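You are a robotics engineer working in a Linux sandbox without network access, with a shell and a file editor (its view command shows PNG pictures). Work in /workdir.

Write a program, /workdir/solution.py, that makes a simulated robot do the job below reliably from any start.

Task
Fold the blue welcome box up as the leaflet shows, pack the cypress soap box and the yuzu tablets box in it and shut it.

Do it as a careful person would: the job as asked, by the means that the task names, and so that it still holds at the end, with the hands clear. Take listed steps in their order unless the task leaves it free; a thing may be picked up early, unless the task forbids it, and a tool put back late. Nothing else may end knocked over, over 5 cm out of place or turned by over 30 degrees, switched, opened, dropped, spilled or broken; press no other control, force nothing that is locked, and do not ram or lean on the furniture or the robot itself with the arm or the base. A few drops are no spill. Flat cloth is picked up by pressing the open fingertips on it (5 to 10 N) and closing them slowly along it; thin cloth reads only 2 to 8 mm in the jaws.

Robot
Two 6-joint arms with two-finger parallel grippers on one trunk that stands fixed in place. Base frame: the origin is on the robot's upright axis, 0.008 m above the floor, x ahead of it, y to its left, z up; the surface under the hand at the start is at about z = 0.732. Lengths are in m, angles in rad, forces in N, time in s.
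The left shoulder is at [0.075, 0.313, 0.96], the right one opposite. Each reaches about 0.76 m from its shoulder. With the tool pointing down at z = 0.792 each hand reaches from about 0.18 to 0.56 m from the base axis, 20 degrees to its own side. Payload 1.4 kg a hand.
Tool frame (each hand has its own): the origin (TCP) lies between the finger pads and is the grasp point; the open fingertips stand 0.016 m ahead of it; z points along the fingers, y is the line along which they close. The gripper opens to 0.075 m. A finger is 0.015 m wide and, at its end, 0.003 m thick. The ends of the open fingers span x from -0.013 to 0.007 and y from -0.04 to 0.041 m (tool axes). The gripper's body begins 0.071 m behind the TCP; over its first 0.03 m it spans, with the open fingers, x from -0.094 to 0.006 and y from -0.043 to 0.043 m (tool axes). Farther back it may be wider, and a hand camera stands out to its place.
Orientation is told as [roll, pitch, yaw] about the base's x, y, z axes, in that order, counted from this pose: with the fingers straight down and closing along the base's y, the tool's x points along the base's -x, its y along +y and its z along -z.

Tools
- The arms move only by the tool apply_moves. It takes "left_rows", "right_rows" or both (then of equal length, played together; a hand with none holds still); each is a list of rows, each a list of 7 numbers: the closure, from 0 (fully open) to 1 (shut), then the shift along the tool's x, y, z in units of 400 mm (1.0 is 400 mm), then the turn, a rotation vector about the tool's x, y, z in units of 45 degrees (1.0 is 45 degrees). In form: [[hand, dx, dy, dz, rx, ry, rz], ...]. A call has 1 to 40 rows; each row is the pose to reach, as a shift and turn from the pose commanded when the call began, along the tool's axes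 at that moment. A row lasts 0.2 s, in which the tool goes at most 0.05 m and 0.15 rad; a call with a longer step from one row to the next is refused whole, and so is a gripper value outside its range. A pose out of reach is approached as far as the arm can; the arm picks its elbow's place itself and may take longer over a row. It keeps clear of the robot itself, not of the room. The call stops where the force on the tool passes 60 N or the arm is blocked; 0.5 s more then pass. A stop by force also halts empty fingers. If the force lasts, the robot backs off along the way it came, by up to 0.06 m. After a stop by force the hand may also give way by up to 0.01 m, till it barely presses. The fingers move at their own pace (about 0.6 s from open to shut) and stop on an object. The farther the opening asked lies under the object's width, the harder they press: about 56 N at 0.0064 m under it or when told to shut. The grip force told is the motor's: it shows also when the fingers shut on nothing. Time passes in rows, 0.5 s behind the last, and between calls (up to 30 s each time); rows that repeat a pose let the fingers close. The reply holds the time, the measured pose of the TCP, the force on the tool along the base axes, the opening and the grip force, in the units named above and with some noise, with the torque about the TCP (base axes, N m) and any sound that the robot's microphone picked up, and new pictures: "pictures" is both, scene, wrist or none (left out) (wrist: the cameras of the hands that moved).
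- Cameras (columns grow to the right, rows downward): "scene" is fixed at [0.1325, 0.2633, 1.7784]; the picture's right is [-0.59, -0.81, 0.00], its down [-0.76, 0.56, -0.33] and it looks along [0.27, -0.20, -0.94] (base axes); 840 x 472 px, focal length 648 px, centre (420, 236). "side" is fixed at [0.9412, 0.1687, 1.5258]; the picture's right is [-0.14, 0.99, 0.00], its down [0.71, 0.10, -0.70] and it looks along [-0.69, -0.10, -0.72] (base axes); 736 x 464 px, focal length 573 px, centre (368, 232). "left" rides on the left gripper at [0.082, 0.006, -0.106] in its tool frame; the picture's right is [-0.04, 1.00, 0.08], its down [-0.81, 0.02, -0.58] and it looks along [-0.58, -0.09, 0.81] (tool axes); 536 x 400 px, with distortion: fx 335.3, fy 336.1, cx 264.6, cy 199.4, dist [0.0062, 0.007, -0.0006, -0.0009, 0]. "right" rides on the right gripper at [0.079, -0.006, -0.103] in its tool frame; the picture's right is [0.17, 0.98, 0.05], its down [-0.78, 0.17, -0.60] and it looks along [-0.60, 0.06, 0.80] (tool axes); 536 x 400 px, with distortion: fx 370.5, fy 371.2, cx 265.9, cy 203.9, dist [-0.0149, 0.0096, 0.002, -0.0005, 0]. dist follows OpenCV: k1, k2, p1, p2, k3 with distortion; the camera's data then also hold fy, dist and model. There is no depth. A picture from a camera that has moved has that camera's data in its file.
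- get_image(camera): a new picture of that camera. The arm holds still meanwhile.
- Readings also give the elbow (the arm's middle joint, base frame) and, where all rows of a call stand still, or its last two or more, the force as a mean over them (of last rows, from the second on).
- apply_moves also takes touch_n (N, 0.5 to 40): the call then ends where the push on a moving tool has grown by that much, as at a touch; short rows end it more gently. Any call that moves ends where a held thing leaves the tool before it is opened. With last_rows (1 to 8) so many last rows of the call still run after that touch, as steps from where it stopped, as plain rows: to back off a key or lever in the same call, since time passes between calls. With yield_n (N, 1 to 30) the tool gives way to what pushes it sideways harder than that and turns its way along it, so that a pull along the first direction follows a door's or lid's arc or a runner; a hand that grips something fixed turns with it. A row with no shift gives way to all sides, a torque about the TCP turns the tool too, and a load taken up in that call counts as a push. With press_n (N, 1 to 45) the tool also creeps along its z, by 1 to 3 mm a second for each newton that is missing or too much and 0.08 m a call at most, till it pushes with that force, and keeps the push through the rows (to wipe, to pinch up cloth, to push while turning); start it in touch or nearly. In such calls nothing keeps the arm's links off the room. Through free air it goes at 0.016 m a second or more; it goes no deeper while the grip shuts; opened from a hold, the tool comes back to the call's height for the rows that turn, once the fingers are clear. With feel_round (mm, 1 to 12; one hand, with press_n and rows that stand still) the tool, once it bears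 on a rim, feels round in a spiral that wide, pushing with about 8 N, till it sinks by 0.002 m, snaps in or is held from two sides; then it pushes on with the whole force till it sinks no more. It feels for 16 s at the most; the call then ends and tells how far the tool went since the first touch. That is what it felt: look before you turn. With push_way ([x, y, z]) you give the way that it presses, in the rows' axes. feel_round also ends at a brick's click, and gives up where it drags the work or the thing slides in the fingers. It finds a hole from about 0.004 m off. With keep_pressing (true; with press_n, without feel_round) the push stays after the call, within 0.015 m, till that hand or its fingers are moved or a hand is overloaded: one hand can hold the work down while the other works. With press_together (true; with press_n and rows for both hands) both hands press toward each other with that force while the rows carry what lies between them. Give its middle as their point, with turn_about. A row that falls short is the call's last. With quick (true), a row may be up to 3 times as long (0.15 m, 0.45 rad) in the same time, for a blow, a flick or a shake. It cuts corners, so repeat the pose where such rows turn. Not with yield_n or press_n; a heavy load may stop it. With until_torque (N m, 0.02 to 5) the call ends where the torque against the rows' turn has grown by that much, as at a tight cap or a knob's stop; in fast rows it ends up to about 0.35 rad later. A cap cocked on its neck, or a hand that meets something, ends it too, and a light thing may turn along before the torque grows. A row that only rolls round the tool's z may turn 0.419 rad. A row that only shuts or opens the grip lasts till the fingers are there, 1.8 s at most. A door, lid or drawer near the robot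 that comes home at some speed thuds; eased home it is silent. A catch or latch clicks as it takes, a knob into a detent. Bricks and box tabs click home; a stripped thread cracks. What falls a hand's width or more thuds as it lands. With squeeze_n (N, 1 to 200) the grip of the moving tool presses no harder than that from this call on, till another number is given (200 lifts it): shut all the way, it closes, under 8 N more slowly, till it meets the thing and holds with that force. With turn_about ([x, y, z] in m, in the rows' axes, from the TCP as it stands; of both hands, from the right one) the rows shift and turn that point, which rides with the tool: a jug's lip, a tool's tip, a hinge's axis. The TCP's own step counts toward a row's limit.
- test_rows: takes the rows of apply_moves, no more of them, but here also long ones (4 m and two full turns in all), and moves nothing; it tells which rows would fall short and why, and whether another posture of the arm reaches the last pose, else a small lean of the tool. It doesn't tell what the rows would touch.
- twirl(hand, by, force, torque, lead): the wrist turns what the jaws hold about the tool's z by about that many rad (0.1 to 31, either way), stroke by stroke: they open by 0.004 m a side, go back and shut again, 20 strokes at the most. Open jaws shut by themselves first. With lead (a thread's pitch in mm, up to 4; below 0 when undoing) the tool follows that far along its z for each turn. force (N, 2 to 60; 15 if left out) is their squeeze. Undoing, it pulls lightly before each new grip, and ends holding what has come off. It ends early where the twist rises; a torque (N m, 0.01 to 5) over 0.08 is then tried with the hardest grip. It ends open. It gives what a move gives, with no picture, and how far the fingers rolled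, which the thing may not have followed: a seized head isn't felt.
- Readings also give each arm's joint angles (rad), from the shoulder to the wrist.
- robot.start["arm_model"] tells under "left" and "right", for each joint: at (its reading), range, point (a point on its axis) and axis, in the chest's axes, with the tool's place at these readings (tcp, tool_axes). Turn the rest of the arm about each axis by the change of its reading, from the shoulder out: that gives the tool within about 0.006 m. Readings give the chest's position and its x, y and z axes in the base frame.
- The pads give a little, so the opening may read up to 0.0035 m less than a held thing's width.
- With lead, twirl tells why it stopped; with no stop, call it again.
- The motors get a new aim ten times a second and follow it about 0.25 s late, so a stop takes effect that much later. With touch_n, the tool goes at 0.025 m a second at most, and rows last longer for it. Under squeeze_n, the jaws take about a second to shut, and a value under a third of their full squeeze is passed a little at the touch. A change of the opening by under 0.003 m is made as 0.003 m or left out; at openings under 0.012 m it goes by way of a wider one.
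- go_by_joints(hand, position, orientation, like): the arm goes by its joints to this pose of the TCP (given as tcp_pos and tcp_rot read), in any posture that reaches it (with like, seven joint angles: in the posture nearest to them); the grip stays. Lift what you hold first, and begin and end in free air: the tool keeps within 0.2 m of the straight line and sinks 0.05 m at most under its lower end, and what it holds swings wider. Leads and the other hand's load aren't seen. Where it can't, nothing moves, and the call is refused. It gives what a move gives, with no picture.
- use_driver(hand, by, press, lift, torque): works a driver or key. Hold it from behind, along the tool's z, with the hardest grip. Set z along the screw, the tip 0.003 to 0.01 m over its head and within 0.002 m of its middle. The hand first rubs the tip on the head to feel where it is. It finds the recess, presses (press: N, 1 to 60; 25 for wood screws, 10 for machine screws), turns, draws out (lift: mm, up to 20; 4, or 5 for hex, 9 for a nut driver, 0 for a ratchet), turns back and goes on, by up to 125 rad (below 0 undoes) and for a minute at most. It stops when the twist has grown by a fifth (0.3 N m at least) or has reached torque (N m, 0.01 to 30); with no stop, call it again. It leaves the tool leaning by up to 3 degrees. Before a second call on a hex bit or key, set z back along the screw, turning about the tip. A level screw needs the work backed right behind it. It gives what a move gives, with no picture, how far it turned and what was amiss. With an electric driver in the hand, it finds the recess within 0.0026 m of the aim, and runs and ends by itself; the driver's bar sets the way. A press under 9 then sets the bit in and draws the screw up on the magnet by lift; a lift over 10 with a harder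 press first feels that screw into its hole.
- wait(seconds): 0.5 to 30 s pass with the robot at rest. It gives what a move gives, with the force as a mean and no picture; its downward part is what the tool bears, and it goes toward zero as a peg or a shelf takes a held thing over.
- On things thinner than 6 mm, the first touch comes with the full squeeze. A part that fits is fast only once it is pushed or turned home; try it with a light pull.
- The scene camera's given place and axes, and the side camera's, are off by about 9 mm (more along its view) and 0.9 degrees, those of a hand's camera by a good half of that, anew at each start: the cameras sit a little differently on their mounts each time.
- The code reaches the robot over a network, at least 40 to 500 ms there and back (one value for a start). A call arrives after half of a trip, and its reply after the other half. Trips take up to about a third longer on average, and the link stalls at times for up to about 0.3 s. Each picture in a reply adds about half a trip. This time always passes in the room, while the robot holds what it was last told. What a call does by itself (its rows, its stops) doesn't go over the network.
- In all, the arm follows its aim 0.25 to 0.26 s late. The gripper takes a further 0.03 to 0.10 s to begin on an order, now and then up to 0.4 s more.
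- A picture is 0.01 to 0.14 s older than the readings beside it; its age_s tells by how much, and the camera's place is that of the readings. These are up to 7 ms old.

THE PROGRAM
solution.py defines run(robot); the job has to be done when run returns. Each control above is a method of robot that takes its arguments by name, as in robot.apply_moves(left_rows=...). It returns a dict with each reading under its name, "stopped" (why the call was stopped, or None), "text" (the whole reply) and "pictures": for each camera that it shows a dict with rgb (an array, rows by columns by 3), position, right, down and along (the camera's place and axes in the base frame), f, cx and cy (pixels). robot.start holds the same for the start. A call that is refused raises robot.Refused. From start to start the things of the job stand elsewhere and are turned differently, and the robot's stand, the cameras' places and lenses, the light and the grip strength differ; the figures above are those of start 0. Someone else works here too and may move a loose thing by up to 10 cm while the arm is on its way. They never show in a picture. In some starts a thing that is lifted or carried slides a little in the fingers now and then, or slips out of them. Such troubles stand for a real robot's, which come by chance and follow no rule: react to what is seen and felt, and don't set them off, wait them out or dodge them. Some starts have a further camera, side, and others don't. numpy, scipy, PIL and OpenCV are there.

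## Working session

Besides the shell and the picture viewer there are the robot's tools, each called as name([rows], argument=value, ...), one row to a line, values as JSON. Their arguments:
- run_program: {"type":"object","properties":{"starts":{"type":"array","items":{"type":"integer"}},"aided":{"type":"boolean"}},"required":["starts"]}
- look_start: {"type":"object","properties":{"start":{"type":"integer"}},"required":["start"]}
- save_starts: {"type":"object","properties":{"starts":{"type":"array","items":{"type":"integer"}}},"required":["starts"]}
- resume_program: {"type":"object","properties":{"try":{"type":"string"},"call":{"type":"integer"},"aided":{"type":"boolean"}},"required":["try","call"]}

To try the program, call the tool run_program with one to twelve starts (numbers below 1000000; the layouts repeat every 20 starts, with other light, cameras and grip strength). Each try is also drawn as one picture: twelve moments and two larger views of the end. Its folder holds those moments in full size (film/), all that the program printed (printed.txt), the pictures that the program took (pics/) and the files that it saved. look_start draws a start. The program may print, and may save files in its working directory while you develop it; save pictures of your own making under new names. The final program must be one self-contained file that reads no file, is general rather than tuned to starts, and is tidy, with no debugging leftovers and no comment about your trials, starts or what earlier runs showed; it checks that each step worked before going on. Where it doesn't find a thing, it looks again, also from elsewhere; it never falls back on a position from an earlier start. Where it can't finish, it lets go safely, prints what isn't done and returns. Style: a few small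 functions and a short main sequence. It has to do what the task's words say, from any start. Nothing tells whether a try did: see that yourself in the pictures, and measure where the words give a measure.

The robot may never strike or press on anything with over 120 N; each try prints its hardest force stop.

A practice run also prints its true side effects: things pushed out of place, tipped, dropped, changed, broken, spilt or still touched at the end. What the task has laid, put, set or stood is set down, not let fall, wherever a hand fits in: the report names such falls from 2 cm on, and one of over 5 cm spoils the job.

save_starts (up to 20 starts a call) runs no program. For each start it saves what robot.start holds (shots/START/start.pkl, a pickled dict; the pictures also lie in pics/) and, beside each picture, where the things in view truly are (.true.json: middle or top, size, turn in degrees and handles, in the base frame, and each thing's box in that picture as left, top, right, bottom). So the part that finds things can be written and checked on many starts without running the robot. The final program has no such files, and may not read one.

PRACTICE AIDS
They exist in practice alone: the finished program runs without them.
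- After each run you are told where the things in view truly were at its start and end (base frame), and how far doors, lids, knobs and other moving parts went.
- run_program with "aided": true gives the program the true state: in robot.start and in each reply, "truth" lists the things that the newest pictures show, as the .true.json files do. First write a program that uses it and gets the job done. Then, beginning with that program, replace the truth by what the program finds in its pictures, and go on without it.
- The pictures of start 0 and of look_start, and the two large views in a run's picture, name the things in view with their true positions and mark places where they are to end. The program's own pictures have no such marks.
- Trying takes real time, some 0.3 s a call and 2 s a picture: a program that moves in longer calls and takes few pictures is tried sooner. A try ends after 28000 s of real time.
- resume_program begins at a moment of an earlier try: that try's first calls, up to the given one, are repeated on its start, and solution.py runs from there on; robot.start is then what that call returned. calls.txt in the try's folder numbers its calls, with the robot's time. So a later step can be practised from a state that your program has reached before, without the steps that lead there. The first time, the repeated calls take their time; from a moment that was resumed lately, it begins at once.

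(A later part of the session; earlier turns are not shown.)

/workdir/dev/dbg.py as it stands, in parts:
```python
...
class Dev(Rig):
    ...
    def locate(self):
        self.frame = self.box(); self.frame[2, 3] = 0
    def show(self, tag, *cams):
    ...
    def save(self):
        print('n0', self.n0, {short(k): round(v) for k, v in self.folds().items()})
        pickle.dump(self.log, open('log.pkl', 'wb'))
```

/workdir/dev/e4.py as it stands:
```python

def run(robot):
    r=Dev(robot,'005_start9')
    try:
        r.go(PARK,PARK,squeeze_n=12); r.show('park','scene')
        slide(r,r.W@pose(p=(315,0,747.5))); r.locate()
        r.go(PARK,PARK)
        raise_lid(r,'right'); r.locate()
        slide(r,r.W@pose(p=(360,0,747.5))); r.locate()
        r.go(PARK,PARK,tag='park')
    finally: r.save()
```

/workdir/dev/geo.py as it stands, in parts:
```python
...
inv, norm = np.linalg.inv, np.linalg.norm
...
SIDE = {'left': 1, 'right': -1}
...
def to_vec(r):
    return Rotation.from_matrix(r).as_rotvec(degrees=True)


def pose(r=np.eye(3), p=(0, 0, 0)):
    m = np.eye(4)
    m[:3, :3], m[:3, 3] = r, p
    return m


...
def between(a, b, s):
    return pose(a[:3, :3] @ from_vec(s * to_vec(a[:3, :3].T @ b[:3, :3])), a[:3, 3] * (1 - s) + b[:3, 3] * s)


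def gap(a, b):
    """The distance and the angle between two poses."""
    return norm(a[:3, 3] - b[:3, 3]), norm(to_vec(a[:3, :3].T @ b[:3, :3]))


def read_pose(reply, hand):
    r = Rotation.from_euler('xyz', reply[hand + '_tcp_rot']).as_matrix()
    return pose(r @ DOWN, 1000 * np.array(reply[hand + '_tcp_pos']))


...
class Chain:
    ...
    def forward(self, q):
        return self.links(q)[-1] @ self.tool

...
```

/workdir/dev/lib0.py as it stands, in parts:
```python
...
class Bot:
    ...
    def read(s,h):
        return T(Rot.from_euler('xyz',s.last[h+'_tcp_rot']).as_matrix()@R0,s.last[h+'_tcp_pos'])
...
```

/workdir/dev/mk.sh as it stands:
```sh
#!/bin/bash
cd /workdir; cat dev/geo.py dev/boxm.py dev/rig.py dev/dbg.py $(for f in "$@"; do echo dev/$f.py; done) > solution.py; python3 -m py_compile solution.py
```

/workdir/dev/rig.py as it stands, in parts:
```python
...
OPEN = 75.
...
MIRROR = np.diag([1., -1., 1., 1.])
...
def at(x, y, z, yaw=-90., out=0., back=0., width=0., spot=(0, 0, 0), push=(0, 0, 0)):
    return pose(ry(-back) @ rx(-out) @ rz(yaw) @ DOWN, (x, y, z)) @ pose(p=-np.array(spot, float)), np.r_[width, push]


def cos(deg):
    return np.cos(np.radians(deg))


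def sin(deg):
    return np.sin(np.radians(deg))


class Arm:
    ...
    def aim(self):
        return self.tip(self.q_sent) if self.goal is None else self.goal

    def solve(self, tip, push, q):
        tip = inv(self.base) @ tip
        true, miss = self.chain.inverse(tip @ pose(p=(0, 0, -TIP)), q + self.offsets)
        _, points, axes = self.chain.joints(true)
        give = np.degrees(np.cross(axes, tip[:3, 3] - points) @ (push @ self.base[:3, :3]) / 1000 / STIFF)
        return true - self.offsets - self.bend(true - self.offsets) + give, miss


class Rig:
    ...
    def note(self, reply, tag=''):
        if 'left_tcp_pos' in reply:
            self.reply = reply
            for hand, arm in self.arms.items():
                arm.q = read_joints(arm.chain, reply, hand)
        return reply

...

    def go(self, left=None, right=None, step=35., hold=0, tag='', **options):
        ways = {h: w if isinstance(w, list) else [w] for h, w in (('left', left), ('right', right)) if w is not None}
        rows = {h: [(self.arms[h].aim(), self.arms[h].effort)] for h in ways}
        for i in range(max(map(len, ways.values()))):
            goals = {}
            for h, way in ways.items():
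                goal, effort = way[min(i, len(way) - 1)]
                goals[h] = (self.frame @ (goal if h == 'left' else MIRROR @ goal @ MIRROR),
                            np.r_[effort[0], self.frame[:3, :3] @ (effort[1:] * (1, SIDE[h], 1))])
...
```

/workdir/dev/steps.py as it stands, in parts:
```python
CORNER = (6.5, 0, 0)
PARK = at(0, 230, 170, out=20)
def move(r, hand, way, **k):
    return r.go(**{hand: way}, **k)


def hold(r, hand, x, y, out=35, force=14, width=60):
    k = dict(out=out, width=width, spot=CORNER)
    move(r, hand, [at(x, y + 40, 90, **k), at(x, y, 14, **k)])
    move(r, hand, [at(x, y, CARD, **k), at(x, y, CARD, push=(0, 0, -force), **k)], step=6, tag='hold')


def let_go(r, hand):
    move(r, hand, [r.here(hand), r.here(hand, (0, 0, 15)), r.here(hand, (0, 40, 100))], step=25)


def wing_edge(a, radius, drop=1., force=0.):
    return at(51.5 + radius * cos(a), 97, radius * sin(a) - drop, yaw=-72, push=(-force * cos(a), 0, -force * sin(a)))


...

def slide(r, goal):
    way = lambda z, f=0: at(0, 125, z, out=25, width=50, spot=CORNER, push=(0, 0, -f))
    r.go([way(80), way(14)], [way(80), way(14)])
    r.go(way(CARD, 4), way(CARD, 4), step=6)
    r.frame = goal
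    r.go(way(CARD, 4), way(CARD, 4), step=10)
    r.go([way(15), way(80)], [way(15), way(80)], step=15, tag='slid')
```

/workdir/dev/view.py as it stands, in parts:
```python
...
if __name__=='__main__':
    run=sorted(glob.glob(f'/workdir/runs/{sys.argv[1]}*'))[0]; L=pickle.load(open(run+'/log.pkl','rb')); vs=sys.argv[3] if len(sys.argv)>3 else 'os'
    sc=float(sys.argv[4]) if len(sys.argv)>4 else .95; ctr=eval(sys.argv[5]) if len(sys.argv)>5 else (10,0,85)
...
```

run_program(starts=[9], aided=true)

```text
start 9: the program crashed; ended at 17 s after 10 calls; force stops 0; side effects: welcome box is still touched; picture: runs/012_start9/film.png
truly, at the start (base frame, m): blue welcome box middle [0.345, 0.054, 0.749], turned -93.0 degrees; cypress soap box middle [0.515, -0.247, 0.757], turned 140.0 degrees; blue welcome box inside top [0.349, 0.054, 0.751], turned -93.0 degrees; yuzu tablets box middle [0.573, 0.34, 0.756], turned 129.0 degrees; blue welcome box left inner wall middle [0.356, 0.24, 0.749], turned to -0.0 degrees (shut 90.0, open 0.0); blue welcome box right inner wall middle [0.334, -0.132, 0.749], turned to -0.0 degrees (shut 90.0, open 0.0); blue welcome box left wall top middle [0.354, 0.208, 0.749], turned to -0.0 degrees (shut 90.0, open 0.0); blue welcome box right wall top middle [0.336, -0.101, 0.749], turned to -0.0 degrees (shut 90.0, open 0.0); blue welcome box left front ear middle [0.273, 0.171, 0.749], turned to -0.0 degrees (shut 90.0, open 0.0); blue welcome box left outer wall middle [0.352, 0.176, 0.749], turned to -0.0 degrees (shut 90.0, open 0.0); blue welcome box right outer wall middle [0.338, -0.068, 0.749], turned to -0.0 degrees (shut 90.0, open 0.0); blue welcome box right front ear middle [0.26, -0.054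, 0.749], turned to -0.0 degrees (shut 90.0, open 0.0); blue welcome box right back ear middle [0.418, -0.063, 0.749], turned to 0.0 degrees (shut 90.0, open 0.0); blue welcome box left back ear middle [0.431, 0.161, 0.749], turned to 0.0 degrees (shut 90.0, open 0.0)
truly, at the end (base frame, m): blue welcome box middle [0.322, 0.009, 0.749], turned -91.0 degrees; cypress soap box middle [0.515, -0.247, 0.757], turned 140.0 degrees; blue welcome box inside top [0.326, 0.009, 0.751], turned -91.0 degrees; yuzu tablets box middle [0.573, 0.34, 0.756], turned 129.0 degrees; blue welcome box front wall middle [0.242, 0.01, 0.749], turned to 0.0 degrees (shut 90.0, open 0.0); blue welcome box left outer wall middle [0.324, 0.131, 0.749], turned to 0.0 degrees (shut 90.0, open 0.0); blue welcome box back wall middle [0.403, 0.008, 0.749], turned to 0.0 degrees (shut 90.0, open 0.0); blue welcome box left front ear middle [0.245, 0.122, 0.749], turned to 0.0 degrees (shut 90.0, open 0.0); blue welcome box left back ear middle [0.403, 0.12, 0.749], turned to 0.0 degrees (shut 90.0, open 0.0); blue welcome box left wall top middle [0.324, 0.164, 0.749], turned to 0.1 degrees (shut 90.0, open 0.0); blue welcome box left inner wall middle [0.325, 0.195, 0.749], turned to -0.0 degrees (shut 90.0, open 0.0); blue welcome box right outer wall middle [0.321, -0.114, 0.749], turned to 0.0 degrees (shut 90.0, open 0.0); blue welcome box right front ear middle [0.242, -0.103, 0.749], turned to 0.0 degrees (shut 90.0, open 0.0); blue welcome box lid middle [0.482, 0.007, 0.749], turned to -0.0 degrees (shut 90.0, open 0.0); blue welcome box right back ear middle [0.4, -0.105, 0.749], turned to 0.0 degrees (shut 90.0, open 0.0); blue welcome box left lid wing middle [0.483, 0.11, 0.749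], turned to 0.0 degrees (shut 90.0, open 0.0)
truly, parts that move: blue welcome box left inner wall turns from 90 (shut) to 0 (open) degrees: -0 at the start, -0 to -0 on the way, -0 at the end; blue welcome box right inner wall turns from 90 (shut) to 0 (open) degrees: -0 at the start, -0 to -0 on the way, -0 at the end; blue welcome box left wall top turns from 90 (shut) to 0 (open) degrees: -0 at the start, -0 to 0.1 on the way, 0.1 at the end; blue welcome box right wall top turns from 90 (shut) to 0 (open) degrees: -0 at the start, -0 to 0.1 on the way, 0.1 at the end; blue welcome box left front ear turns from 90 (shut) to 0 (open) degrees: -0 at the start, -0 to -0 on the way, 0 at the end; blue welcome box left outer wall turns from 90 (shut) to 0 (open) degrees: -0 at the start, -0 to -0 on the way, 0 at the end; blue welcome box right outer wall turns from 90 (shut) to 0 (open) degrees: -0 at the start, -0 to -0 on the way, 0 at the end; blue welcome box right front ear turns from 90 (shut) to 0 (open) degrees: -0 at the start, -0 to -0 on the way, 0 at the end
#2 park:  || l -2,230,171 e-2,0,1 w18 r -1,231,169 e-1,1,-1 w18
#6 slid:  | box 7,9,0,-1,0| l 0,119,80 e0,0,-2 r 0,120,79 e0,1,-3
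#9 hold:  || l -12,28,4 e-2,3,-3
  out of reach  right 10 [ 28.  87.   6.  84.  90. -45.]
n0 0 {'front': 0, 'back': 0, 'lid': 0, 'tuck': 0, 'lfe': 0, 'lbe': 0, 'lo': 0, 'lt': 0, 'li': 0, 'lw': 0, 'rfe': 0, 'rbe': 0, 'ro': 0, 'rt': 0, 'ri': 0, 'rw': 0}
Traceback (most recent call last):
  File "solution.py", line 427, in run
    raise_lid(r,'right'); r.locate()
    ~~~~~~~~~^^^^^^^^^^^
  File "solution.py", line 404, in raise_lid
    move(r, hand, [wing_edge(0, 153, -80), wing_edge(0, 153, -10)])
    ~~~~^^^^^^^^^^^^^^^^^^^^^^^^^^^^^^^^^^^^^^^^^^^^^^^^^^^^^^^^^^^
  File "solution.py", line 384, in move
    return r.go(**{hand: way}, **k)
           ~~~~^^^^^^^^^^^^^^^^^^^^
  File "solution.py", line 355, in go
    o = Rig.go(self, left, right, **k)
  File "solution.py", line 303, in go
    reply = self.robot.apply_moves(**args, **options)
Refused: row 8 steps farther than a row can; nothing moved
```

```bash
cd /workdir && python3 - <<'E'
s=open('dev/rig.py').read()
i=s.index("    def go(self")
s=s[:i]+'''    def plan(self, ways, step, tag):
        """For each hand, rows of joint angles, commanded pose, wanted pose and effort."""
        rows = {h: [(a.q_sent, a.sent, a.aim(), a.effort)] for h, a in self.arms.items() if h in ways}
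        for i in range(max(map(len, ways.values()))):
            legs = {}
            for h, way in ways.items():
                goal, effort = way[min(i, len(way) - 1)]
                legs[h] = (*rows[h][-1][2:], self.frame @ (goal if h == 'left' else MIRROR @ goal @ MIRROR),
                           np.r_[effort[0], self.frame[:3, :3] @ (effort[1:] * (1, SIDE[h], 1))])
            count = 1 + int(max(max(*np.divide(gap(a, b), (step, 7)), norm((e - f)[1:]) / 4) for a, e, b, f in legs.values()))
            for s in np.arange(1, count + 1) / count:
                new = {}
                for h, (a, e, b, f) in legs.items():
                    tip, effort = between(a, b, s), e + s * (f - e)
                    q, miss = self.arms[h].solve(tip, effort[1:], rows[h][-1][0])
                    if miss > 1 and s == 1: print('  out of reach', tag, h, round(miss), q.round())
                    new[h] = (rows[h][-1][0], q, tip, effort)
                parts = 1 + int(max(max(np.divide(gap(rows[h][-1][1], self.arms[h].chain.forward(new[h][1])), (45, 7.8))) for h in ways))
                for h, (was, q, tip, effort) in new.items():
                    rows[h] += [(p, self.arms[h].chain.forward(p), tip, effort) for p in np.linspace(was, q, parts + 1)[1:]]
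        return {h: r[1:] for h, r in rows.items()}

    def go(self, left=None, right=None, step=35., hold=0, tag='', **options):
        ways = {h: w if isinstance(w, list) else [w] for h, w in (('left', left), ('right', right)) if w is not None}
        plan = {h: rows + rows[-1:] * hold for h, rows in self.plan(ways, step, tag).items()}
        total = max(map(len, plan.values()))
        for i in range(0, total, 40):
            args = {}
            for h in ways:
                steps = [(inv(self.arms[h].sent) @ m, effort[0]) for _, m, _, effort in plan[h][i:i + 40]]
                args[h + '_rows'] = [[float(np.clip(1 - w / OPEN, 0, 1)), *(m[:3, 3] / 400).tolist(),
                                      *(to_vec(m[:3, :3]) / 45).tolist()] for m, w in steps]
            reply = self.robot.apply_moves(**args, **options)
            for h in ways:
                arm = self.arms[h]
                arm.q_sent, arm.sent, arm.goal, arm.effort = plan[h][min(total, i + 40) - 1]
            self.note(reply, tag)
            short = [h for h in ways if reply['stopped'] or f'{h} hand out of reach' in reply['text']]
            if short:
                for h in short:
                    arm = self.arms[h]
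                    arm.q_sent, arm.sent, arm.goal = arm.q, read_pose(reply, h), None
                    arm.effort = arm.effort * (1, 0, 0, 0)
                break
        return reply
'''
open('dev/rig.py','w').write(s)
s=open('dev/steps.py').read()
s=s.replace("97, radius * sin(a) - drop, yaw=-72, push","99, radius * sin(a) - drop, yaw=-72, out=10, spot=CORNER, push")
open('dev/steps.py','w').write(s)
E
sed -i 's/315,0,747.5/305,0,747.5/' dev/e4.py; dev/mk.sh steps e4
```

```text
(no output)
```

run_program(starts=[9], aided=true)

```text
start 9: the program ran to its end; ended at 48 s after 24 calls; force stops 0; side effects: none; picture: runs/013_start9/film.png
truly, at the start (base frame, m): blue welcome box middle [0.345, 0.054, 0.749], turned -93.0 degrees; cypress soap box middle [0.515, -0.247, 0.757], turned 140.0 degrees; blue welcome box inside top [0.349, 0.054, 0.751], turned -93.0 degrees; yuzu tablets box middle [0.573, 0.34, 0.756], turned 129.0 degrees; blue welcome box left inner wall middle [0.356, 0.24, 0.749], turned to -0.0 degrees (shut 90.0, open 0.0); blue welcome box right inner wall middle [0.334, -0.132, 0.749], turned to -0.0 degrees (shut 90.0, open 0.0); blue welcome box left wall top middle [0.354, 0.208, 0.749], turned to -0.0 degrees (shut 90.0, open 0.0); blue welcome box right wall top middle [0.336, -0.101, 0.749], turned to -0.0 degrees (shut 90.0, open 0.0); blue welcome box left front ear middle [0.273, 0.171, 0.749], turned to -0.0 degrees (shut 90.0, open 0.0); blue welcome box left outer wall middle [0.352, 0.176, 0.749], turned to -0.0 degrees (shut 90.0, open 0.0); blue welcome box right outer wall middle [0.338, -0.068, 0.749], turned to -0.0 degrees (shut 90.0, open 0.0); blue welcome box right front ear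 middle [0.26, -0.054, 0.749], turned to -0.0 degrees (shut 90.0, open 0.0); blue welcome box right back ear middle [0.418, -0.063, 0.749], turned to 0.0 degrees (shut 90.0, open 0.0); blue welcome box left back ear middle [0.431, 0.161, 0.749], turned to 0.0 degrees (shut 90.0, open 0.0)
truly, at the end (base frame, m): blue welcome box middle [0.357, 0.0, 0.749], turned -90.0 degrees; cypress soap box middle [0.515, -0.247, 0.757], turned 140.0 degrees; blue welcome box inside top [0.361, 0.0, 0.751], turned -90.0 degrees; yuzu tablets box middle [0.573, 0.34, 0.756], turned 129.0 degrees; blue welcome box left inner wall middle [0.356, 0.186, 0.749], turned to -0.0 degrees (shut 90.0, open 0.0); blue welcome box right inner wall middle [0.359, -0.186, 0.749], turned to -0.0 degrees (shut 90.0, open 0.0); blue welcome box left wall top middle [0.356, 0.155, 0.749], turned to 0.1 degrees (shut 90.0, open 0.0); blue welcome box right wall top middle [0.358, -0.155, 0.749], turned to 0.1 degrees (shut 90.0, open 0.0); blue welcome box left outer wall middle [0.356, 0.122, 0.749], turned to 0.0 degrees (shut 90.0, open 0.0); blue welcome box right outer wall middle [0.358, -0.123, 0.749], turned to 0.0 degrees (shut 90.0, open 0.0); blue welcome box left back ear middle [0.435, 0.113, 0.749], turned to 0.0 degrees (shut 90.0, open 0.0); blue welcome box right front ear middle [0.279, -0.113, 0.749], turned to 0.0 degrees (shut 90.0, open 0.0); blue welcome box left front ear middle [0.277, 0.112, 0.749], turned to 0.0 degrees (shut 90.0, open 0.0); blue welcome box right back ear middle [0.437, -0.112, 0.749], turned to 0.0 degrees (shut 90.0, open 0.0); blue welcome box left lid wing middle [0.516, 0.104, 0.749], turned to -0.0 degrees (shut 90.0, open 0.0); blue welcome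 box right lid wing middle [0.518, -0.102, 0.75], turned to 1.0 degrees (shut 90.0, open 0.0)
truly, parts that move: blue welcome box left inner wall turns from 90 (shut) to 0 (open) degrees: -0 at the start, -0 to -0 on the way, -0 at the end; blue welcome box right inner wall turns from 90 (shut) to 0 (open) degrees: -0 at the start, -0 to -0 on the way, -0 at the end; blue welcome box left wall top turns from 90 (shut) to 0 (open) degrees: -0 at the start, -0 to 0.1 on the way, 0.1 at the end; blue welcome box right wall top turns from 90 (shut) to 0 (open) degrees: -0 at the start, -0 to 0.1 on the way, 0.1 at the end; blue welcome box left front ear turns from 90 (shut) to 0 (open) degrees: -0 at the start, -0 to -0 on the way, 0 at the end; blue welcome box left outer wall turns from 90 (shut) to 0 (open) degrees: -0 at the start, -0 to -0 on the way, 0 at the end; blue welcome box right outer wall turns from 90 (shut) to 0 (open) degrees: -0 at the start, -0 to -0 on the way, 0 at the end; blue welcome box right front ear turns from 90 (shut) to 0 (open) degrees: -0 at the start, -0 to -0 on the way, 0 at the end
#2 park:  || l -2,230,171 e-2,0,1 w18 r -1,231,169 e-1,1,-1 w18
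#6 slid:  | box 8,8,0,-1,0| l 0,119,80 e0,0,-2 r 0,120,79 e0,0,-3
#9 hold:  || l -13,28,4 e-3,3,-3
#11 down:  || r 208,93,3 e1,0,4
#12 press:  || r 201,91,1 e0,-2,2
#13 lift8: back=2 || r 199,92,8 e1,-1,-12
#14 lift20: back=9 lid=7 rw=3 || r 194,93,37 e3,0,-12
#15 lift40: back=0 lid=-1 rw=1 || r 157,95,82 e-9,2,-11
#16 lift60:  || r 121,94,120 e-5,1,-6
#17 lift80:  || r 80,92,142 e1,-1,-1
#18 off:  || r 124,220,149 e4,0,-1
#23 slid:  | box -3,0,0,0,0| l -2,121,80 e-2,1,-2 r -2,120,80 e-2,1,-3
#24 park:  || l -1,229,170 e-1,-1,0 r 0,230,172 e0,0,2
n0 0 {'front': 0, 'back': 0, 'lid': -1, 'tuck': 0, 'lfe': 0, 'lbe': 0, 'lo': 0, 'lt': 0, 'li': 0, 'lw': 0, 'rfe': 0, 'rbe': 0, 'ro': 0, 'rt': 0, 'ri': 0, 'rw': 1}
```

```bash
cd /workdir
python3 - <<'E'
s=open('dev/steps.py').read()
i=s.index("def wing_edge"); j=s.index("def slide")
s=s[:i]+'''def start_crease(r, hand, hinge, way, radius, angles, yaw=-90., force=10):
    """Presses a fingertip against a cut edge and swings that up about the hinge."""
    def edge(a, reach=radius, push=0., up=0.):
        along = np.array([way[0] * cos(a), way[1] * cos(a), sin(a)])
        return at(*(np.r_[hinge, up] + reach * along), yaw=yaw, push=-push * along - (0, 0, 3 * (a == up == 0)))
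    move(r, hand, [edge(0, radius + 6, up=90), edge(0, radius + 6, up=10)])
    move(r, hand, edge(0, radius + 6), step=4, tag='down')
    move(r, hand, edge(0, radius + 2, force), step=4, tag='press')
    for a in angles:
        move(r, hand, [edge(b, radius + 2, force) for b in (a - 10, a - 5, a)], step=6, tag=f'lift{a}')
    move(r, hand, [edge(b, radius + 2, force) for b in (a - 15, a - 30)] + [edge(a - 35, radius + 2), edge(a - 35, radius + 3, up=15)], tag='off')


'''+s[j:]
open('dev/steps.py','w').write(s)
E
cat > dev/e4.py <<'E'

def run(robot):
    r=Dev(robot,'005_start9')
    try:
        r.go(PARK,PARK,squeeze_n=12); r.show('park','scene')
        hold(r,'right',-5,45,force=22); r.locate()
        start_crease(r,'left',(51.5,105),(1,0),55.5,(15,30,45,60))
        r.go([at(70,150,90,out=20),PARK],tag='park'); r.locate()
        start_crease(r,'left',(-51.5,70),(-1,0),58,(15,30,45,60,75))
        r.go([at(-110,100,90),PARK],tag='park')
        let_go(r,'right'); r.locate()
        slide(r,r.W@pose(p=(360,0,747.5))); r.locate()
    finally: r.save()
E
dev/mk.sh steps e4
```

```text
(no output)
```

run_program(starts=[9], aided=true)

```text
start 9: the program ran to its end; ended at 47 s after 28 calls; force stops 0; side effects: none; picture: runs/014_start9/film.png
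truly, at the start (base frame, m): blue welcome box middle [0.345, 0.054, 0.749], turned -93.0 degrees; cypress soap box middle [0.515, -0.247, 0.757], turned 140.0 degrees; blue welcome box inside top [0.349, 0.054, 0.751], turned -93.0 degrees; yuzu tablets box middle [0.573, 0.34, 0.756], turned 129.0 degrees; blue welcome box left inner wall middle [0.356, 0.24, 0.749], turned to -0.0 degrees (shut 90.0, open 0.0); blue welcome box right inner wall middle [0.334, -0.132, 0.749], turned to -0.0 degrees (shut 90.0, open 0.0); blue welcome box left wall top middle [0.354, 0.208, 0.749], turned to -0.0 degrees (shut 90.0, open 0.0); blue welcome box right wall top middle [0.336, -0.101, 0.749], turned to -0.0 degrees (shut 90.0, open 0.0); blue welcome box left front ear middle [0.273, 0.171, 0.749], turned to -0.0 degrees (shut 90.0, open 0.0); blue welcome box left outer wall middle [0.352, 0.176, 0.749], turned to -0.0 degrees (shut 90.0, open 0.0); blue welcome box right outer wall middle [0.338, -0.068, 0.749], turned to -0.0 degrees (shut 90.0, open 0.0); blue welcome box right front ear middle [0.26, -0.054, 0.749], turned to -0.0 degrees (shut 90.0, open 0.0); blue welcome box right back ear middle [0.418, -0.063, 0.749], turned to 0.0 degrees (shut 90.0, open 0.0); blue welcome box left back ear middle [0.431, 0.161, 0.749], turned to 0.0 degrees (shut 90.0, open 0.0)
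truly, at the end (base frame, m): blue welcome box middle [0.36, 0.012, 0.749], turned -90.0 degrees; cypress soap box middle [0.515, -0.247, 0.757], turned 140.0 degrees; blue welcome box inside top [0.364, 0.012, 0.751], turned -90.0 degrees; yuzu tablets box middle [0.573, 0.34, 0.756], turned 129.0 degrees; blue welcome box left outer wall middle [0.36, 0.135, 0.749], turned to -0.0 degrees (shut 90.0, open 0.0); blue welcome box right outer wall middle [0.361, -0.11, 0.749], turned to 0.0 degrees (shut 90.0, open 0.0); blue welcome box right wall top middle [0.361, -0.143, 0.749], turned to 0.2 degrees (shut 90.0, open 0.0); blue welcome box left wall top middle [0.36, 0.167, 0.749], turned to 0.1 degrees (shut 90.0, open 0.0); blue welcome box right inner wall middle [0.361, -0.174, 0.749], turned to 0.0 degrees (shut 90.0, open 0.0); blue welcome box left inner wall middle [0.36, 0.198, 0.749], turned to -0.0 degrees (shut 90.0, open 0.0); blue welcome box right front ear middle [0.282, -0.101, 0.75], turned to 0.0 degrees (shut 90.0, open 0.0); blue welcome box left front ear middle [0.281, 0.124, 0.75], turned to 0.0 degrees (shut 90.0, open 0.0); blue welcome box left back ear middle [0.439, 0.125, 0.749], turned to 1.0 degrees (shut 90.0, open 0.0); blue welcome box right back ear middle [0.44, -0.1, 0.749], turned to 0.0 degrees (shut 90.0, open 0.0); blue welcome box front wall middle [0.28, 0.012, 0.75], turned to 1.0 degrees (shut 90.0, open 0.0); blue welcome box back wall middle [0.441, 0.012, 0.749], turned to 0.0 degrees (shut 90.0, open 0.0)
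truly, parts that move: blue welcome box left inner wall turns from 90 (shut) to 0 (open) degrees: -0 at the start, -0 to -0 on the way, -0 at the end; blue welcome box right inner wall turns from 90 (shut) to 0 (open) degrees: -0 at the start, -0 to -0 on the way, 0 at the end; blue welcome box left wall top turns from 90 (shut) to 0 (open) degrees: -0 at the start, -0 to 0.1 on the way, 0.1 at the end; blue welcome box right wall top turns from 90 (shut) to 0 (open) degrees: -0 at the start, -0 to 0.2 on the way, 0.2 at the end; blue welcome box left front ear turns from 90 (shut) to 0 (open) degrees: -0 at the start, -0 to -0 on the way, 0 at the end; blue welcome box left outer wall turns from 90 (shut) to 0 (open) degrees: -0 at the start, -0 to -0 on the way, -0 at the end; blue welcome box right outer wall turns from 90 (shut) to 0 (open) degrees: -0 at the start, -0 to -0 on the way, 0 at the end; blue welcome box right front ear turns from 90 (shut) to 0 (open) degrees: -0 at the start, -0 to -0 on the way, 0 at the end
#2 park:  || l -2,230,171 e-2,0,1 w18 r -1,231,169 e-1,1,-1 w18
#4 hold:  || r -9,40,4 e-4,0,-3
#6 down:  || l 110,105,1 e-3,0,1
#7 press:  || l 106,104,-2 e-3,-1,-2
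#8 lift15:  | box -2,1,0,1,0| l 103,106,0 e-4,1,-15
#9 lift30: back=4 lbe=3 | box -4,1,0,2,0| l 98,108,5 e-3,3,-24
#10 lift45: back=0 lbe=1 | box -5,1,0,2,0| l 52,109,14 e-40,4,-27
#11 lift60:  | box -5,2,0,2,0| l 45,109,23 e-35,4,-27
#12 off:  | box -4,2,0,2,0| l 102,105,35 e-3,0,-4
#13 park:  | box -4,2,0,2,0| l 0,228,167 e0,-2,-3
#15 down:  || l -117,71,-1 e-1,1,-1
#16 press: front=2 | box 7,-1,0,-3,0| l -100,77,3 e12,7,3
#17 lift15:  | box 7,-1,0,-3,0| l -80,64,22 e29,-6,6
#18 lift30:  | box 7,-1,0,-3,0| l -82,67,32 e22,-3,2
#19 lift45:  | box 7,-1,0,-3,0| l -85,72,39 e9,2,-4
#20 lift60:  | box 8,-1,0,-3,0| l -85,76,46 e-4,6,-6
#21 lift75:  | box 9,-1,0,-3,0| l -87,77,48 e-20,7,-10
#22 off:  | box 9,-1,0,-3,0| l -99,71,53 e-1,1,-1
#23 park:  | box 9,-1,0,-3,0| l -2,229,169 e-2,-1,-1
#28 slid:  | box 0,12,0,0,0| l 0,122,80 e0,3,-2 r -2,120,80 e-2,1,-3
n0 0 {'front': 1, 'back': 0, 'lid': 0, 'tuck': 0, 'lfe': 0, 'lbe': 1, 'lo': 0, 'lt': 0, 'li': 0, 'lw': 0, 'rfe': 0, 'rbe': 0, 'ro': 0, 'rt': 0, 'ri': 0, 'rw': 0}
```

```bash
cd /workdir && python3 - <<'E'
s=open('dev/rig.py').read()
s=s.replace("def plan(self, ways, step, tag):","def plan(self, ways, step, pace, tag):").replace("(step, 7))","(step * pace, 7 * pace))").replace("[1:]) / 4)","[1:]) / 6 / pace)").replace("(45, 7.8))) for","(45 * pace, 7.8 * pace))) for")
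s=s.replace("self.plan(ways, step, tag)","self.plan(ways, step, 3 if options.get('quick') else 1, tag)")
open('dev/rig.py','w').write(s)
E
cat > dev/e4.py <<'E'

def flick(r,hand,hinge,way,radius,yaw,force,torque):
    def edge(a,reach=radius,push=0.,up=0.,lift=0.):
        along=np.array([way[0]*cos(a),way[1]*cos(a),sin(a)]); n=np.array([-way[0]*sin(a),-way[1]*sin(a),cos(a)])
        return at(*(np.r_[hinge,up]+reach*along),yaw=yaw,push=-push*along+lift*n)
    move(r,hand,[edge(0,radius+6,up=90),edge(0,radius+6,up=10)])
    move(r,hand,edge(0,radius+6,lift=-1),step=4,tag='down')
    move(r,hand,edge(0,radius+2,force,lift=-3),step=4,tag='press')
    move(r,hand,[edge(a,radius+2,force,lift=torque/radius) for a in(20,40,60)],tag='lift',quick=True)
    move(r,hand,[edge(40,radius+3),edge(30,radius+3,up=50),PARK],tag='off')
def opener(r,hand,x,y,way,top):
    # finger 1 stands at x, finger 2 beyond the edge
    def p(t,z,w,f=0,shut=None):
        m,e=at(x,y,z,back=way*t,width=w,spot=(0,-way*w/2,0),push=(0,0,-f))
        if shut: e[0]=shut
        return m,e
    move(r,hand,[p(-3,90,75),p(-3,12,75)],squeeze_n=14)
    move(r,hand,[p(-3,3,75),p(-3,3,75,3)],step=4,tag='down')
    move(r,hand,p(-3,3,71,3,50),hold=4,tag='shut')
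    move(r,hand,p(-3,3,71,16,50),tag='press')
    move(r,hand,p(top,3,66,16,50),tag='tilt',quick=True)
    move(r,hand,[p(top/2,3,69,4,50),p(top/2,3,75,2),p(top/2,3,75,2),p(top/2,40,75),p(0,100,75),PARK],tag='off')
def run(robot):
    r=Dev(robot,'005_start9')
    try:
        r.go(PARK,PARK,squeeze_n=12); r.show('park','scene'); r.locate()
        opener(r,'left',36,104,1,45); r.locate()
        hold(r,'right',-5,45,force=20); r.locate()
        flick(r,'left',(-51.5,70),(-1,0),58,-90,5,200); r.locate()
        w=lambda y,z,f=0: at(30,y,z,yaw=0,out=65,width=30,spot=(0,15,0),push=(0,0,-f))
        r.go([w(221,70),w(221,12)]); r.go([w(221,1.5),w(221,1.5,6)],step=4,tag='wedge')
        for f in(4,8,12):
            r.go(right=at(-5,25,3,out=35,width=60,spot=CORNER,push=(0,-f,-14)),tag='drag')
        r.go(right=at(-5,25,3,out=35,width=60,spot=CORNER,push=(0,0,-14)))
        r.go(w(221,15),tag='up'); r.show('pic','left','side')
    finally: r.save()
E
dev/mk.sh steps e4
```

```text
(no output)
```

run_program(starts=[9], aided=true)

```text
start 9: the program ran to its end; ended at 40 s after 24 calls; force stops 0; side effects: welcome box is still touched; picture: runs/015_start9/film.png
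truly, at the start (base frame, m): blue welcome box middle [0.345, 0.054, 0.749], turned -93.0 degrees; cypress soap box middle [0.515, -0.247, 0.757], turned 140.0 degrees; blue welcome box inside top [0.349, 0.054, 0.751], turned -93.0 degrees; yuzu tablets box middle [0.573, 0.34, 0.756], turned 129.0 degrees; blue welcome box left inner wall middle [0.356, 0.24, 0.749], turned to -0.0 degrees (shut 90.0, open 0.0); blue welcome box right inner wall middle [0.334, -0.132, 0.749], turned to -0.0 degrees (shut 90.0, open 0.0); blue welcome box left wall top middle [0.354, 0.208, 0.749], turned to -0.0 degrees (shut 90.0, open 0.0); blue welcome box right wall top middle [0.336, -0.101, 0.749], turned to -0.0 degrees (shut 90.0, open 0.0); blue welcome box left front ear middle [0.273, 0.171, 0.749], turned to -0.0 degrees (shut 90.0, open 0.0); blue welcome box left outer wall middle [0.352, 0.176, 0.749], turned to -0.0 degrees (shut 90.0, open 0.0); blue welcome box right outer wall middle [0.338, -0.068, 0.749], turned to -0.0 degrees (shut 90.0, open 0.0); blue welcome box right front ear middle [0.26, -0.054, 0.749], turned to -0.0 degrees (shut 90.0, open 0.0); blue welcome box right back ear middle [0.418, -0.063, 0.749], turned to 0.0 degrees (shut 90.0, open 0.0); blue welcome box left back ear middle [0.431, 0.161, 0.749], turned to 0.0 degrees (shut 90.0, open 0.0)
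truly, at the end (base frame, m): blue welcome box middle [0.34, 0.061, 0.749], turned -93.0 degrees; cypress soap box middle [0.515, -0.247, 0.757], turned 140.0 degrees; blue welcome box inside top [0.344, 0.061, 0.751], turned -93.0 degrees; yuzu tablets box middle [0.573, 0.34, 0.756], turned 129.0 degrees; blue welcome box left inner wall middle [0.349, 0.247, 0.749], turned to 0.1 degrees (shut 90.0, open 0.0); blue welcome box front wall middle [0.26, 0.065, 0.749], turned to 0.1 degrees (shut 90.0, open 0.0); blue welcome box left wall top middle [0.348, 0.216, 0.749], turned to 0.1 degrees (shut 90.0, open 0.0); blue welcome box right outer wall middle [0.335, -0.061, 0.749], turned to 0.0 degrees (shut 90.0, open 0.0); blue welcome box left outer wall middle [0.346, 0.184, 0.749], turned to 0.1 degrees (shut 90.0, open 0.0); blue welcome box back wall middle [0.421, 0.057, 0.749], turned to 0.0 degrees (shut 90.0, open 0.0); blue welcome box right front ear middle [0.256, -0.047, 0.749], turned to 0.0 degrees (shut 90.0, open 0.0); blue welcome box left back ear middle [0.425, 0.17, 0.749], turned to 0.1 degrees (shut 90.0, open 0.0); blue welcome box right back ear middle [0.414, -0.055, 0.749], turned to 0.0 degrees (shut 90.0, open 0.0); blue welcome box left front ear middle [0.267, 0.177, 0.749], turned to 0.1 degrees (shut 90.0, open 0.0); blue welcome box right inner wall middle [0.332, -0.125, 0.749], turned to -0.0 degrees (shut 90.0, open 0.0); blue welcome box lid middle [0.5, 0.054, 0.749], turned to -0.0 degrees (shut 90.0, open 0.0)
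truly, parts that move: blue welcome box left inner wall turns from 90 (shut) to 0 (open) degrees: -0 at the start, -0 to 0.1 on the way, 0.1 at the end; blue welcome box right inner wall turns from 90 (shut) to 0 (open) degrees: -0 at the start, -0 to -0 on the way, -0 at the end; blue welcome box left wall top turns from 90 (shut) to 0 (open) degrees: -0 at the start, -0 to 0.1 on the way, 0.1 at the end; blue welcome box right wall top turns from 90 (shut) to 0 (open) degrees: -0 at the start, -0 to -0 on the way, -0 at the end; blue welcome box left front ear turns from 90 (shut) to 0 (open) degrees: -0 at the start, -0 to 0.1 on the way, 0.1 at the end; blue welcome box left outer wall turns from 90 (shut) to 0 (open) degrees: -0 at the start, -0 to 0.1 on the way, 0.1 at the end; blue welcome box right outer wall turns from 90 (shut) to 0 (open) degrees: -0 at the start, -0 to -0 on the way, 0 at the end; blue welcome box right front ear turns from 90 (shut) to 0 (open) degrees: -0 at the start, -0 to -0 on the way, 0 at the end
#2 park:  || l -2,230,170 e-2,0,0 w24 r -1,232,170 e-1,2,0 w24
#4 down:  || l 71,105,1 e-3,1,0
#5 shut:  | box -8,-2,0,1,0| l 72,105,1 e0,1,0
#6 press:  | box -8,-2,0,1,0| l 70,103,-2 e-1,-1,-3
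#7 tilt:  | box -12,-4,0,1,0| l 56,104,19 e-3,0,-7
#8 off:  | box -16,-5,0,2,0| l 1,234,169 e1,4,-1 w51
#10 hold:  || r -7,43,4 e-2,3,-2
  ! 11  left hand : row 10 (row 10: the arm would meet the robot's body; short by 0.008 m and 0.0 rad)
  ! 12 down left hand : row 1 (row 1: the arm would meet the robot's body; short by 0.003 m and 0.0 rad)
#12 down:  || l -116,69,20 e0,0,0
  ! 13 press left hand : row 1 (row 1: the arm would meet the robot's body; short by 0.005 m and 0.017 rad)
#13 press:  || l -116,69,20 e0,0,0
#14 lift:  | box 5,1,0,-1,0| l -85,82,49 e-4,12,-3
#15 off:  | box 5,1,0,-1,0| l -1,232,169 e-1,2,-1
#17 wedge:  || l 28,216,15 e-2,1,0
#18 drag:  | box 4,13,0,-1,0| r -4,26,6 e1,6,-1
#19 drag:  | box 4,13,0,-1,0| r -4,25,6 e1,5,-1
#20 drag:  | box 3,12,0,-1,0| r -19,5,7 e-14,-15,1
#22 up:  | box 6,10,0,-1,0| l 28,216,25 e-2,2,-3
#24 pic:  | box 6,10,0,-1,0| l 28,216,25 e-2,2,-3
n0 0 {'front': 0, 'back': 0, 'lid': 0, 'tuck': 0, 'lfe': 0, 'lbe': 0, 'lo': 0, 'lt': 0, 'li': 0, 'lw': 0, 'rfe': 0, 'rbe': 0, 'ro': 0, 'rt': 0, 'ri': 0, 'rw': 0}
```

```bash
cd /workdir && python3 - <<'E'
import pickle,cv2,numpy as np
L=pickle.load(open('runs/015_start9/log.pkl','rb'))
a=L[-2]['pictures']['left']['rgb'][:,:,::-1]; b=L[-1]['pictures']['side']['rgb'][:,:,::-1]
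g=lambda im:(255*(im/255.)**.6).astype(np.uint8)
cv2.imwrite('v/m.png',np.hstack([cv2.resize(g(a[120:400,110:420]),(531,480),interpolation=cv2.INTER_CUBIC),cv2.resize(g(b[200:440,330:650]),(640,480),interpolation=cv2.INTER_CUBIC)]))
for e in L[4:9]: print(e['tag'],e['left_gripper_width'],e['left_grasp_force'],e['left_wrist_force'])
E
```

```text
down 0.0749 0.1 [-1.6, 2.2, 2.2]
shut 0.0518 0.1 [4.4, -3.7, 1.2]
press 0.0516 0.0 [-1.1, 1.0, 12.8]
tilt 0.0511 0.0 [0.0, -0.8, 11.6]
off 0.0506 0.0 [5.4, -1.0, 0.4]
```

View /workdir/v/m.png

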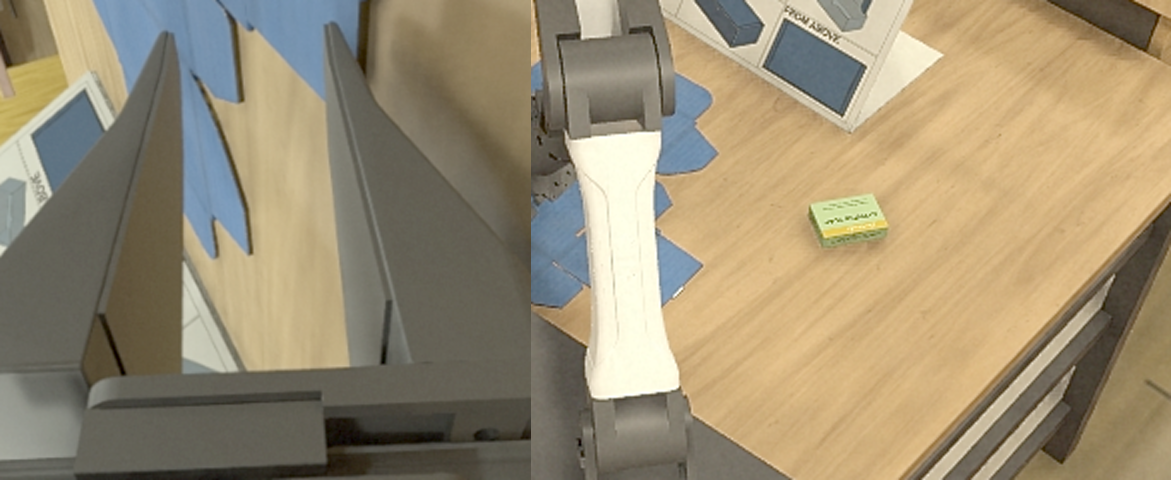

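```bash
cd /workdir && cat > dev/e4.py <<'E'

def opener(r,hand,x,y,way,tilts,squeeze=10,press=26,**k):
    def p(t,z,w,f=0,shut=False):
        m,e=at(x,y,z,back=way*t,width=w,spot=(0,-way*w/2,0),push=(0,0,-f))
        if shut: e[0]=20
        return m,e
    move(r,hand,[p(-2.3,90,75),p(-2.3,12,75)],squeeze_n=squeeze,hold=3)
    move(r,hand,[p(-2.3,3,75),p(-2.3,3,75,press)],step=4,tag='down',pictures='wrist')
    move(r,hand,p(-2.3,3,71,press,1),hold=4,tag='shut',pictures='wrist')
    for t in tilts:
        move(r,hand,p(t,3,71-t*t/450,press,1),tag=f'tilt{t}',pictures='wrist',**k)
    move(r,hand,[p(t/2,3,69,12,1),p(t/2,3,75,2),p(t/2,3,75,2),p(t/2,3,75),p(t/2,40,75),p(0,100,75),PARK],tag='off')
def run(robot):
    r=Dev(robot,'005_start9')
    try:
        r.go(PARK,PARK); r.show('park','scene'); r.locate()
        opener(r,'left',36,104,1,(6,15,30,45)); r.locate()
        opener(r,'right',-38,45,-1,(30,),quick=True); r.locate()
    finally: r.save()
E
sed -i 's/^PARK = .*/PARK = at(0, 230, 170, out=20, width=OPEN)/' dev/steps.py; dev/mk.sh steps e4
```

```text
(no output)
```

run_program(starts=[9], aided=true)

```text
start 9: the program ran to its end; ended at 36 s after 15 calls; force stops 0; side effects: none; picture: runs/016_start9/film.png
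truly, at the start (base frame, m): blue welcome box middle [0.345, 0.054, 0.749], turned -93.0 degrees; cypress soap box middle [0.515, -0.247, 0.757], turned 140.0 degrees; blue welcome box inside top [0.349, 0.054, 0.751], turned -93.0 degrees; yuzu tablets box middle [0.573, 0.34, 0.756], turned 129.0 degrees; blue welcome box left inner wall middle [0.356, 0.24, 0.749], turned to -0.0 degrees (shut 90.0, open 0.0); blue welcome box right inner wall middle [0.334, -0.132, 0.749], turned to -0.0 degrees (shut 90.0, open 0.0); blue welcome box left wall top middle [0.354, 0.208, 0.749], turned to -0.0 degrees (shut 90.0, open 0.0); blue welcome box right wall top middle [0.336, -0.101, 0.749], turned to -0.0 degrees (shut 90.0, open 0.0); blue welcome box left front ear middle [0.273, 0.171, 0.749], turned to -0.0 degrees (shut 90.0, open 0.0); blue welcome box left outer wall middle [0.352, 0.176, 0.749], turned to -0.0 degrees (shut 90.0, open 0.0); blue welcome box right outer wall middle [0.338, -0.068, 0.749], turned to -0.0 degrees (shut 90.0, open 0.0); blue welcome box right front ear middle [0.26, -0.054, 0.749], turned to -0.0 degrees (shut 90.0, open 0.0); blue welcome box right back ear middle [0.418, -0.063, 0.749], turned to 0.0 degrees (shut 90.0, open 0.0); blue welcome box left back ear middle [0.431, 0.161, 0.749], turned to 0.0 degrees (shut 90.0, open 0.0)
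truly, at the end (base frame, m): blue welcome box middle [0.347, 0.05, 0.757], turned -94.0 degrees; cypress soap box middle [0.515, -0.247, 0.757], turned 140.0 degrees; blue welcome box inside top [0.351, 0.049, 0.758], turned -94.0 degrees; yuzu tablets box middle [0.573, 0.34, 0.756], turned 129.0 degrees; blue welcome box right inner wall middle [0.335, -0.136, 0.758], turned to -0.0 degrees (shut 90.0, open 0.0); blue welcome box left inner wall middle [0.358, 0.236, 0.758], turned to 0.0 degrees (shut 90.0, open 0.0); blue welcome box right wall top middle [0.337, -0.105, 0.758], turned to -0.0 degrees (shut 90.0, open 0.0); blue welcome box left wall top middle [0.356, 0.204, 0.758], turned to 0.2 degrees (shut 90.0, open 0.0); blue welcome box right outer wall middle [0.339, -0.073, 0.757], turned to 0.0 degrees (shut 90.0, open 0.0); blue welcome box left outer wall middle [0.354, 0.172, 0.758], turned to 0.2 degrees (shut 90.0, open 0.0); blue welcome box right front ear middle [0.263, -0.058, 0.775], turned to 0.0 degrees (shut 90.0, open 0.0); blue welcome box left front ear middle [0.277, 0.167, 0.776], turned to 0.1 degrees (shut 90.0, open 0.0); blue welcome box right back ear middle [0.418, -0.067, 0.75], turned to -0.0 degrees (shut 90.0, open 0.0); blue welcome box left back ear middle [0.432, 0.157, 0.75], turned to 0.1 degrees (shut 90.0, open 0.0); blue welcome box right lid wing middle [0.499, -0.063, 0.75], turned to -0.0 degrees (shut 90.0, open 0.0); blue welcome box left lid wing middle [0.512, 0.143, 0.75], turned to 0.0 degrees (shut 90.0, open 0.0)
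truly, parts that move: blue welcome box left inner wall turns from 90 (shut) to 0 (open) degrees: -0 at the start, -0 to -0 on the way, 0 at the end; blue welcome box right inner wall turns from 90 (shut) to 0 (open) degrees: -0 at the start, -0 to -0 on the way, -0 at the end; blue welcome box left wall top turns from 90 (shut) to 0 (open) degrees: -0 at the start, -0 to 0.2 on the way, 0.2 at the end; blue welcome box right wall top turns from 90 (shut) to 0 (open) degrees: -0 at the start, -0 to -0 on the way, -0 at the end; blue welcome box left front ear turns from 90 (shut) to 0 (open) degrees: -0 at the start, -0 to 0.1 on the way, 0.1 at the end; blue welcome box left outer wall turns from 90 (shut) to 0 (open) degrees: -0 at the start, -0 to 0.2 on the way, 0.2 at the end; blue welcome box right outer wall turns from 90 (shut) to 0 (open) degrees: -0 at the start, -0 to -0 on the way, 0 at the end; blue welcome box right front ear turns from 90 (shut) to 0 (open) degrees: -0 at the start, -0 to -0 on the way, 0 at the end
#2 park:  || l -2,231,169 e-2,1,-1 r -1,231,168 e-1,1,-2
#4 down:  || l 71,103,-4 e-3,-1,-5
#5 shut:  | box 2,0,0,0,0| l 70,104,-4 e-2,0,-6 w72
#6 tilt6: back=11 lbe=3 || l 67,103,0 e-4,-1,-6 w72
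#7 tilt15: back=21 lbe=8 || l 66,103,5 e-4,-1,-7 w69
#8 tilt30: back=8 lbe=0 || l 58,102,10 e-8,-2,-10 w48
#9 tilt45:  | box 2,-1,0,-1,0| l 48,101,6 e-12,-3,-20
#10 off:  | box 2,-1,0,-1,0| l -1,231,168 e-1,1,-2
#12 down:  || r -79,46,0 e-4,1,-2
#13 shut:  | box -2,0,0,0,0| r -80,46,-1 e-6,1,-2 w67
#14 tilt30: front=12 | box -5,-2,0,1,0| r -62,50,7 e6,5,-13 w23
#15 off:  | box 0,-3,8,0,9| r -1,230,170 e-1,0,0
n0 0 {'front': 12, 'back': 10, 'lid': -1, 'tuck': 0, 'lfe': 0, 'lbe': 0, 'lo': 0, 'lt': 0, 'li': 0, 'lw': 0, 'rfe': 0, 'rbe': 0, 'ro': 0, 'rt': 0, 'ri': 0, 'rw': 0}
```

```bash
cd /workdir && cat > dev/crop.py <<'E'
import sys,glob,pickle,cv2,numpy as np
# crop.py RUN i,j,.. x0,y0,x1,y1 scale cols
L=pickle.load(open(sorted(glob.glob(f'/workdir/runs/{sys.argv[1]}*'))[0]+'/log.pkl','rb')); x0,y0,x1,y1=eval(sys.argv[3]); s=float(sys.argv[4]); n=int(sys.argv[5]); O=[]
for i in eval(sys.argv[2]+','):
    for c,p in L[i]['pictures'].items():
        o=np.zeros((y1-y0,x1-x0,3),np.uint8); a=p['rgb'][y0:y1,x0:x1,::-1]; o[:a.shape[0],:a.shape[1]]=255*(a/255.)**.65
        o=cv2.resize(o,None,fx=s,fy=s,interpolation=cv2.INTER_CUBIC); cv2.putText(o,f"{i} {L[i]['tag']}",(3,14),0,.5,(0,0,255),1); O.append(o)
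while len(O)%n: O.append(O[0]*0)
cv2.imwrite('/workdir/v/m.png',np.vstack([np.hstack(O[i:i+n]) for i in range(0,len(O),n)]))
E
python3 dev/crop.py 016 4,5,6,7 110,100,440,230 1.7 2
```

```text
(no output)
```

View /workdir/v/m.png

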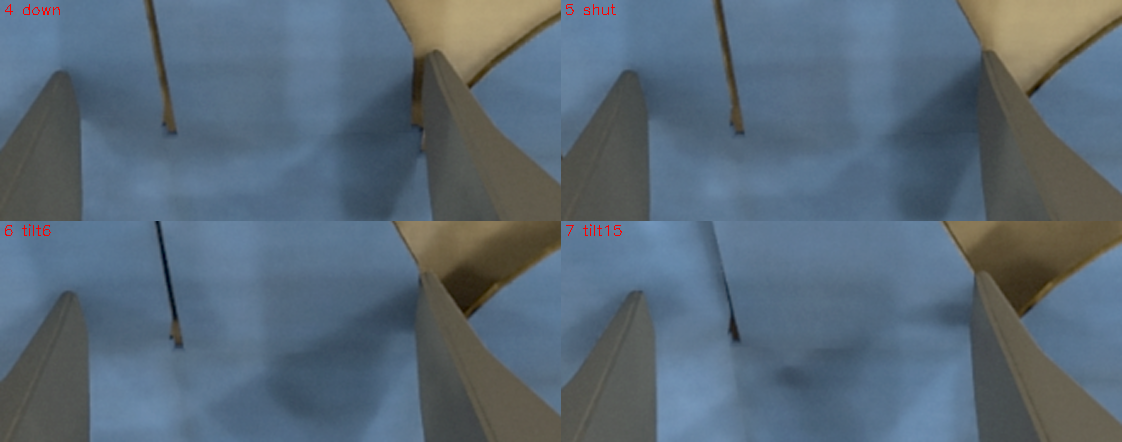

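```bash
cd /workdir && python3 - <<'E'
s=open('dev/e4.py').read()
s=s.replace(",pictures='wrist'","").replace("squeeze=10,press=26","squeeze=22,press=36").replace("(6,15,30,45))","(15,25,35,45))").replace("(30,),quick=True)","(15,25,35,45))")
s=s.replace("    finally","        slide(r,r.W@pose(p=(360,0,747.5))); r.locate(); r.go(PARK,PARK)\n    finally")
open('dev/e4.py','w').write(s)
E
dev/mk.sh steps e4
```

```text
(no output)
```

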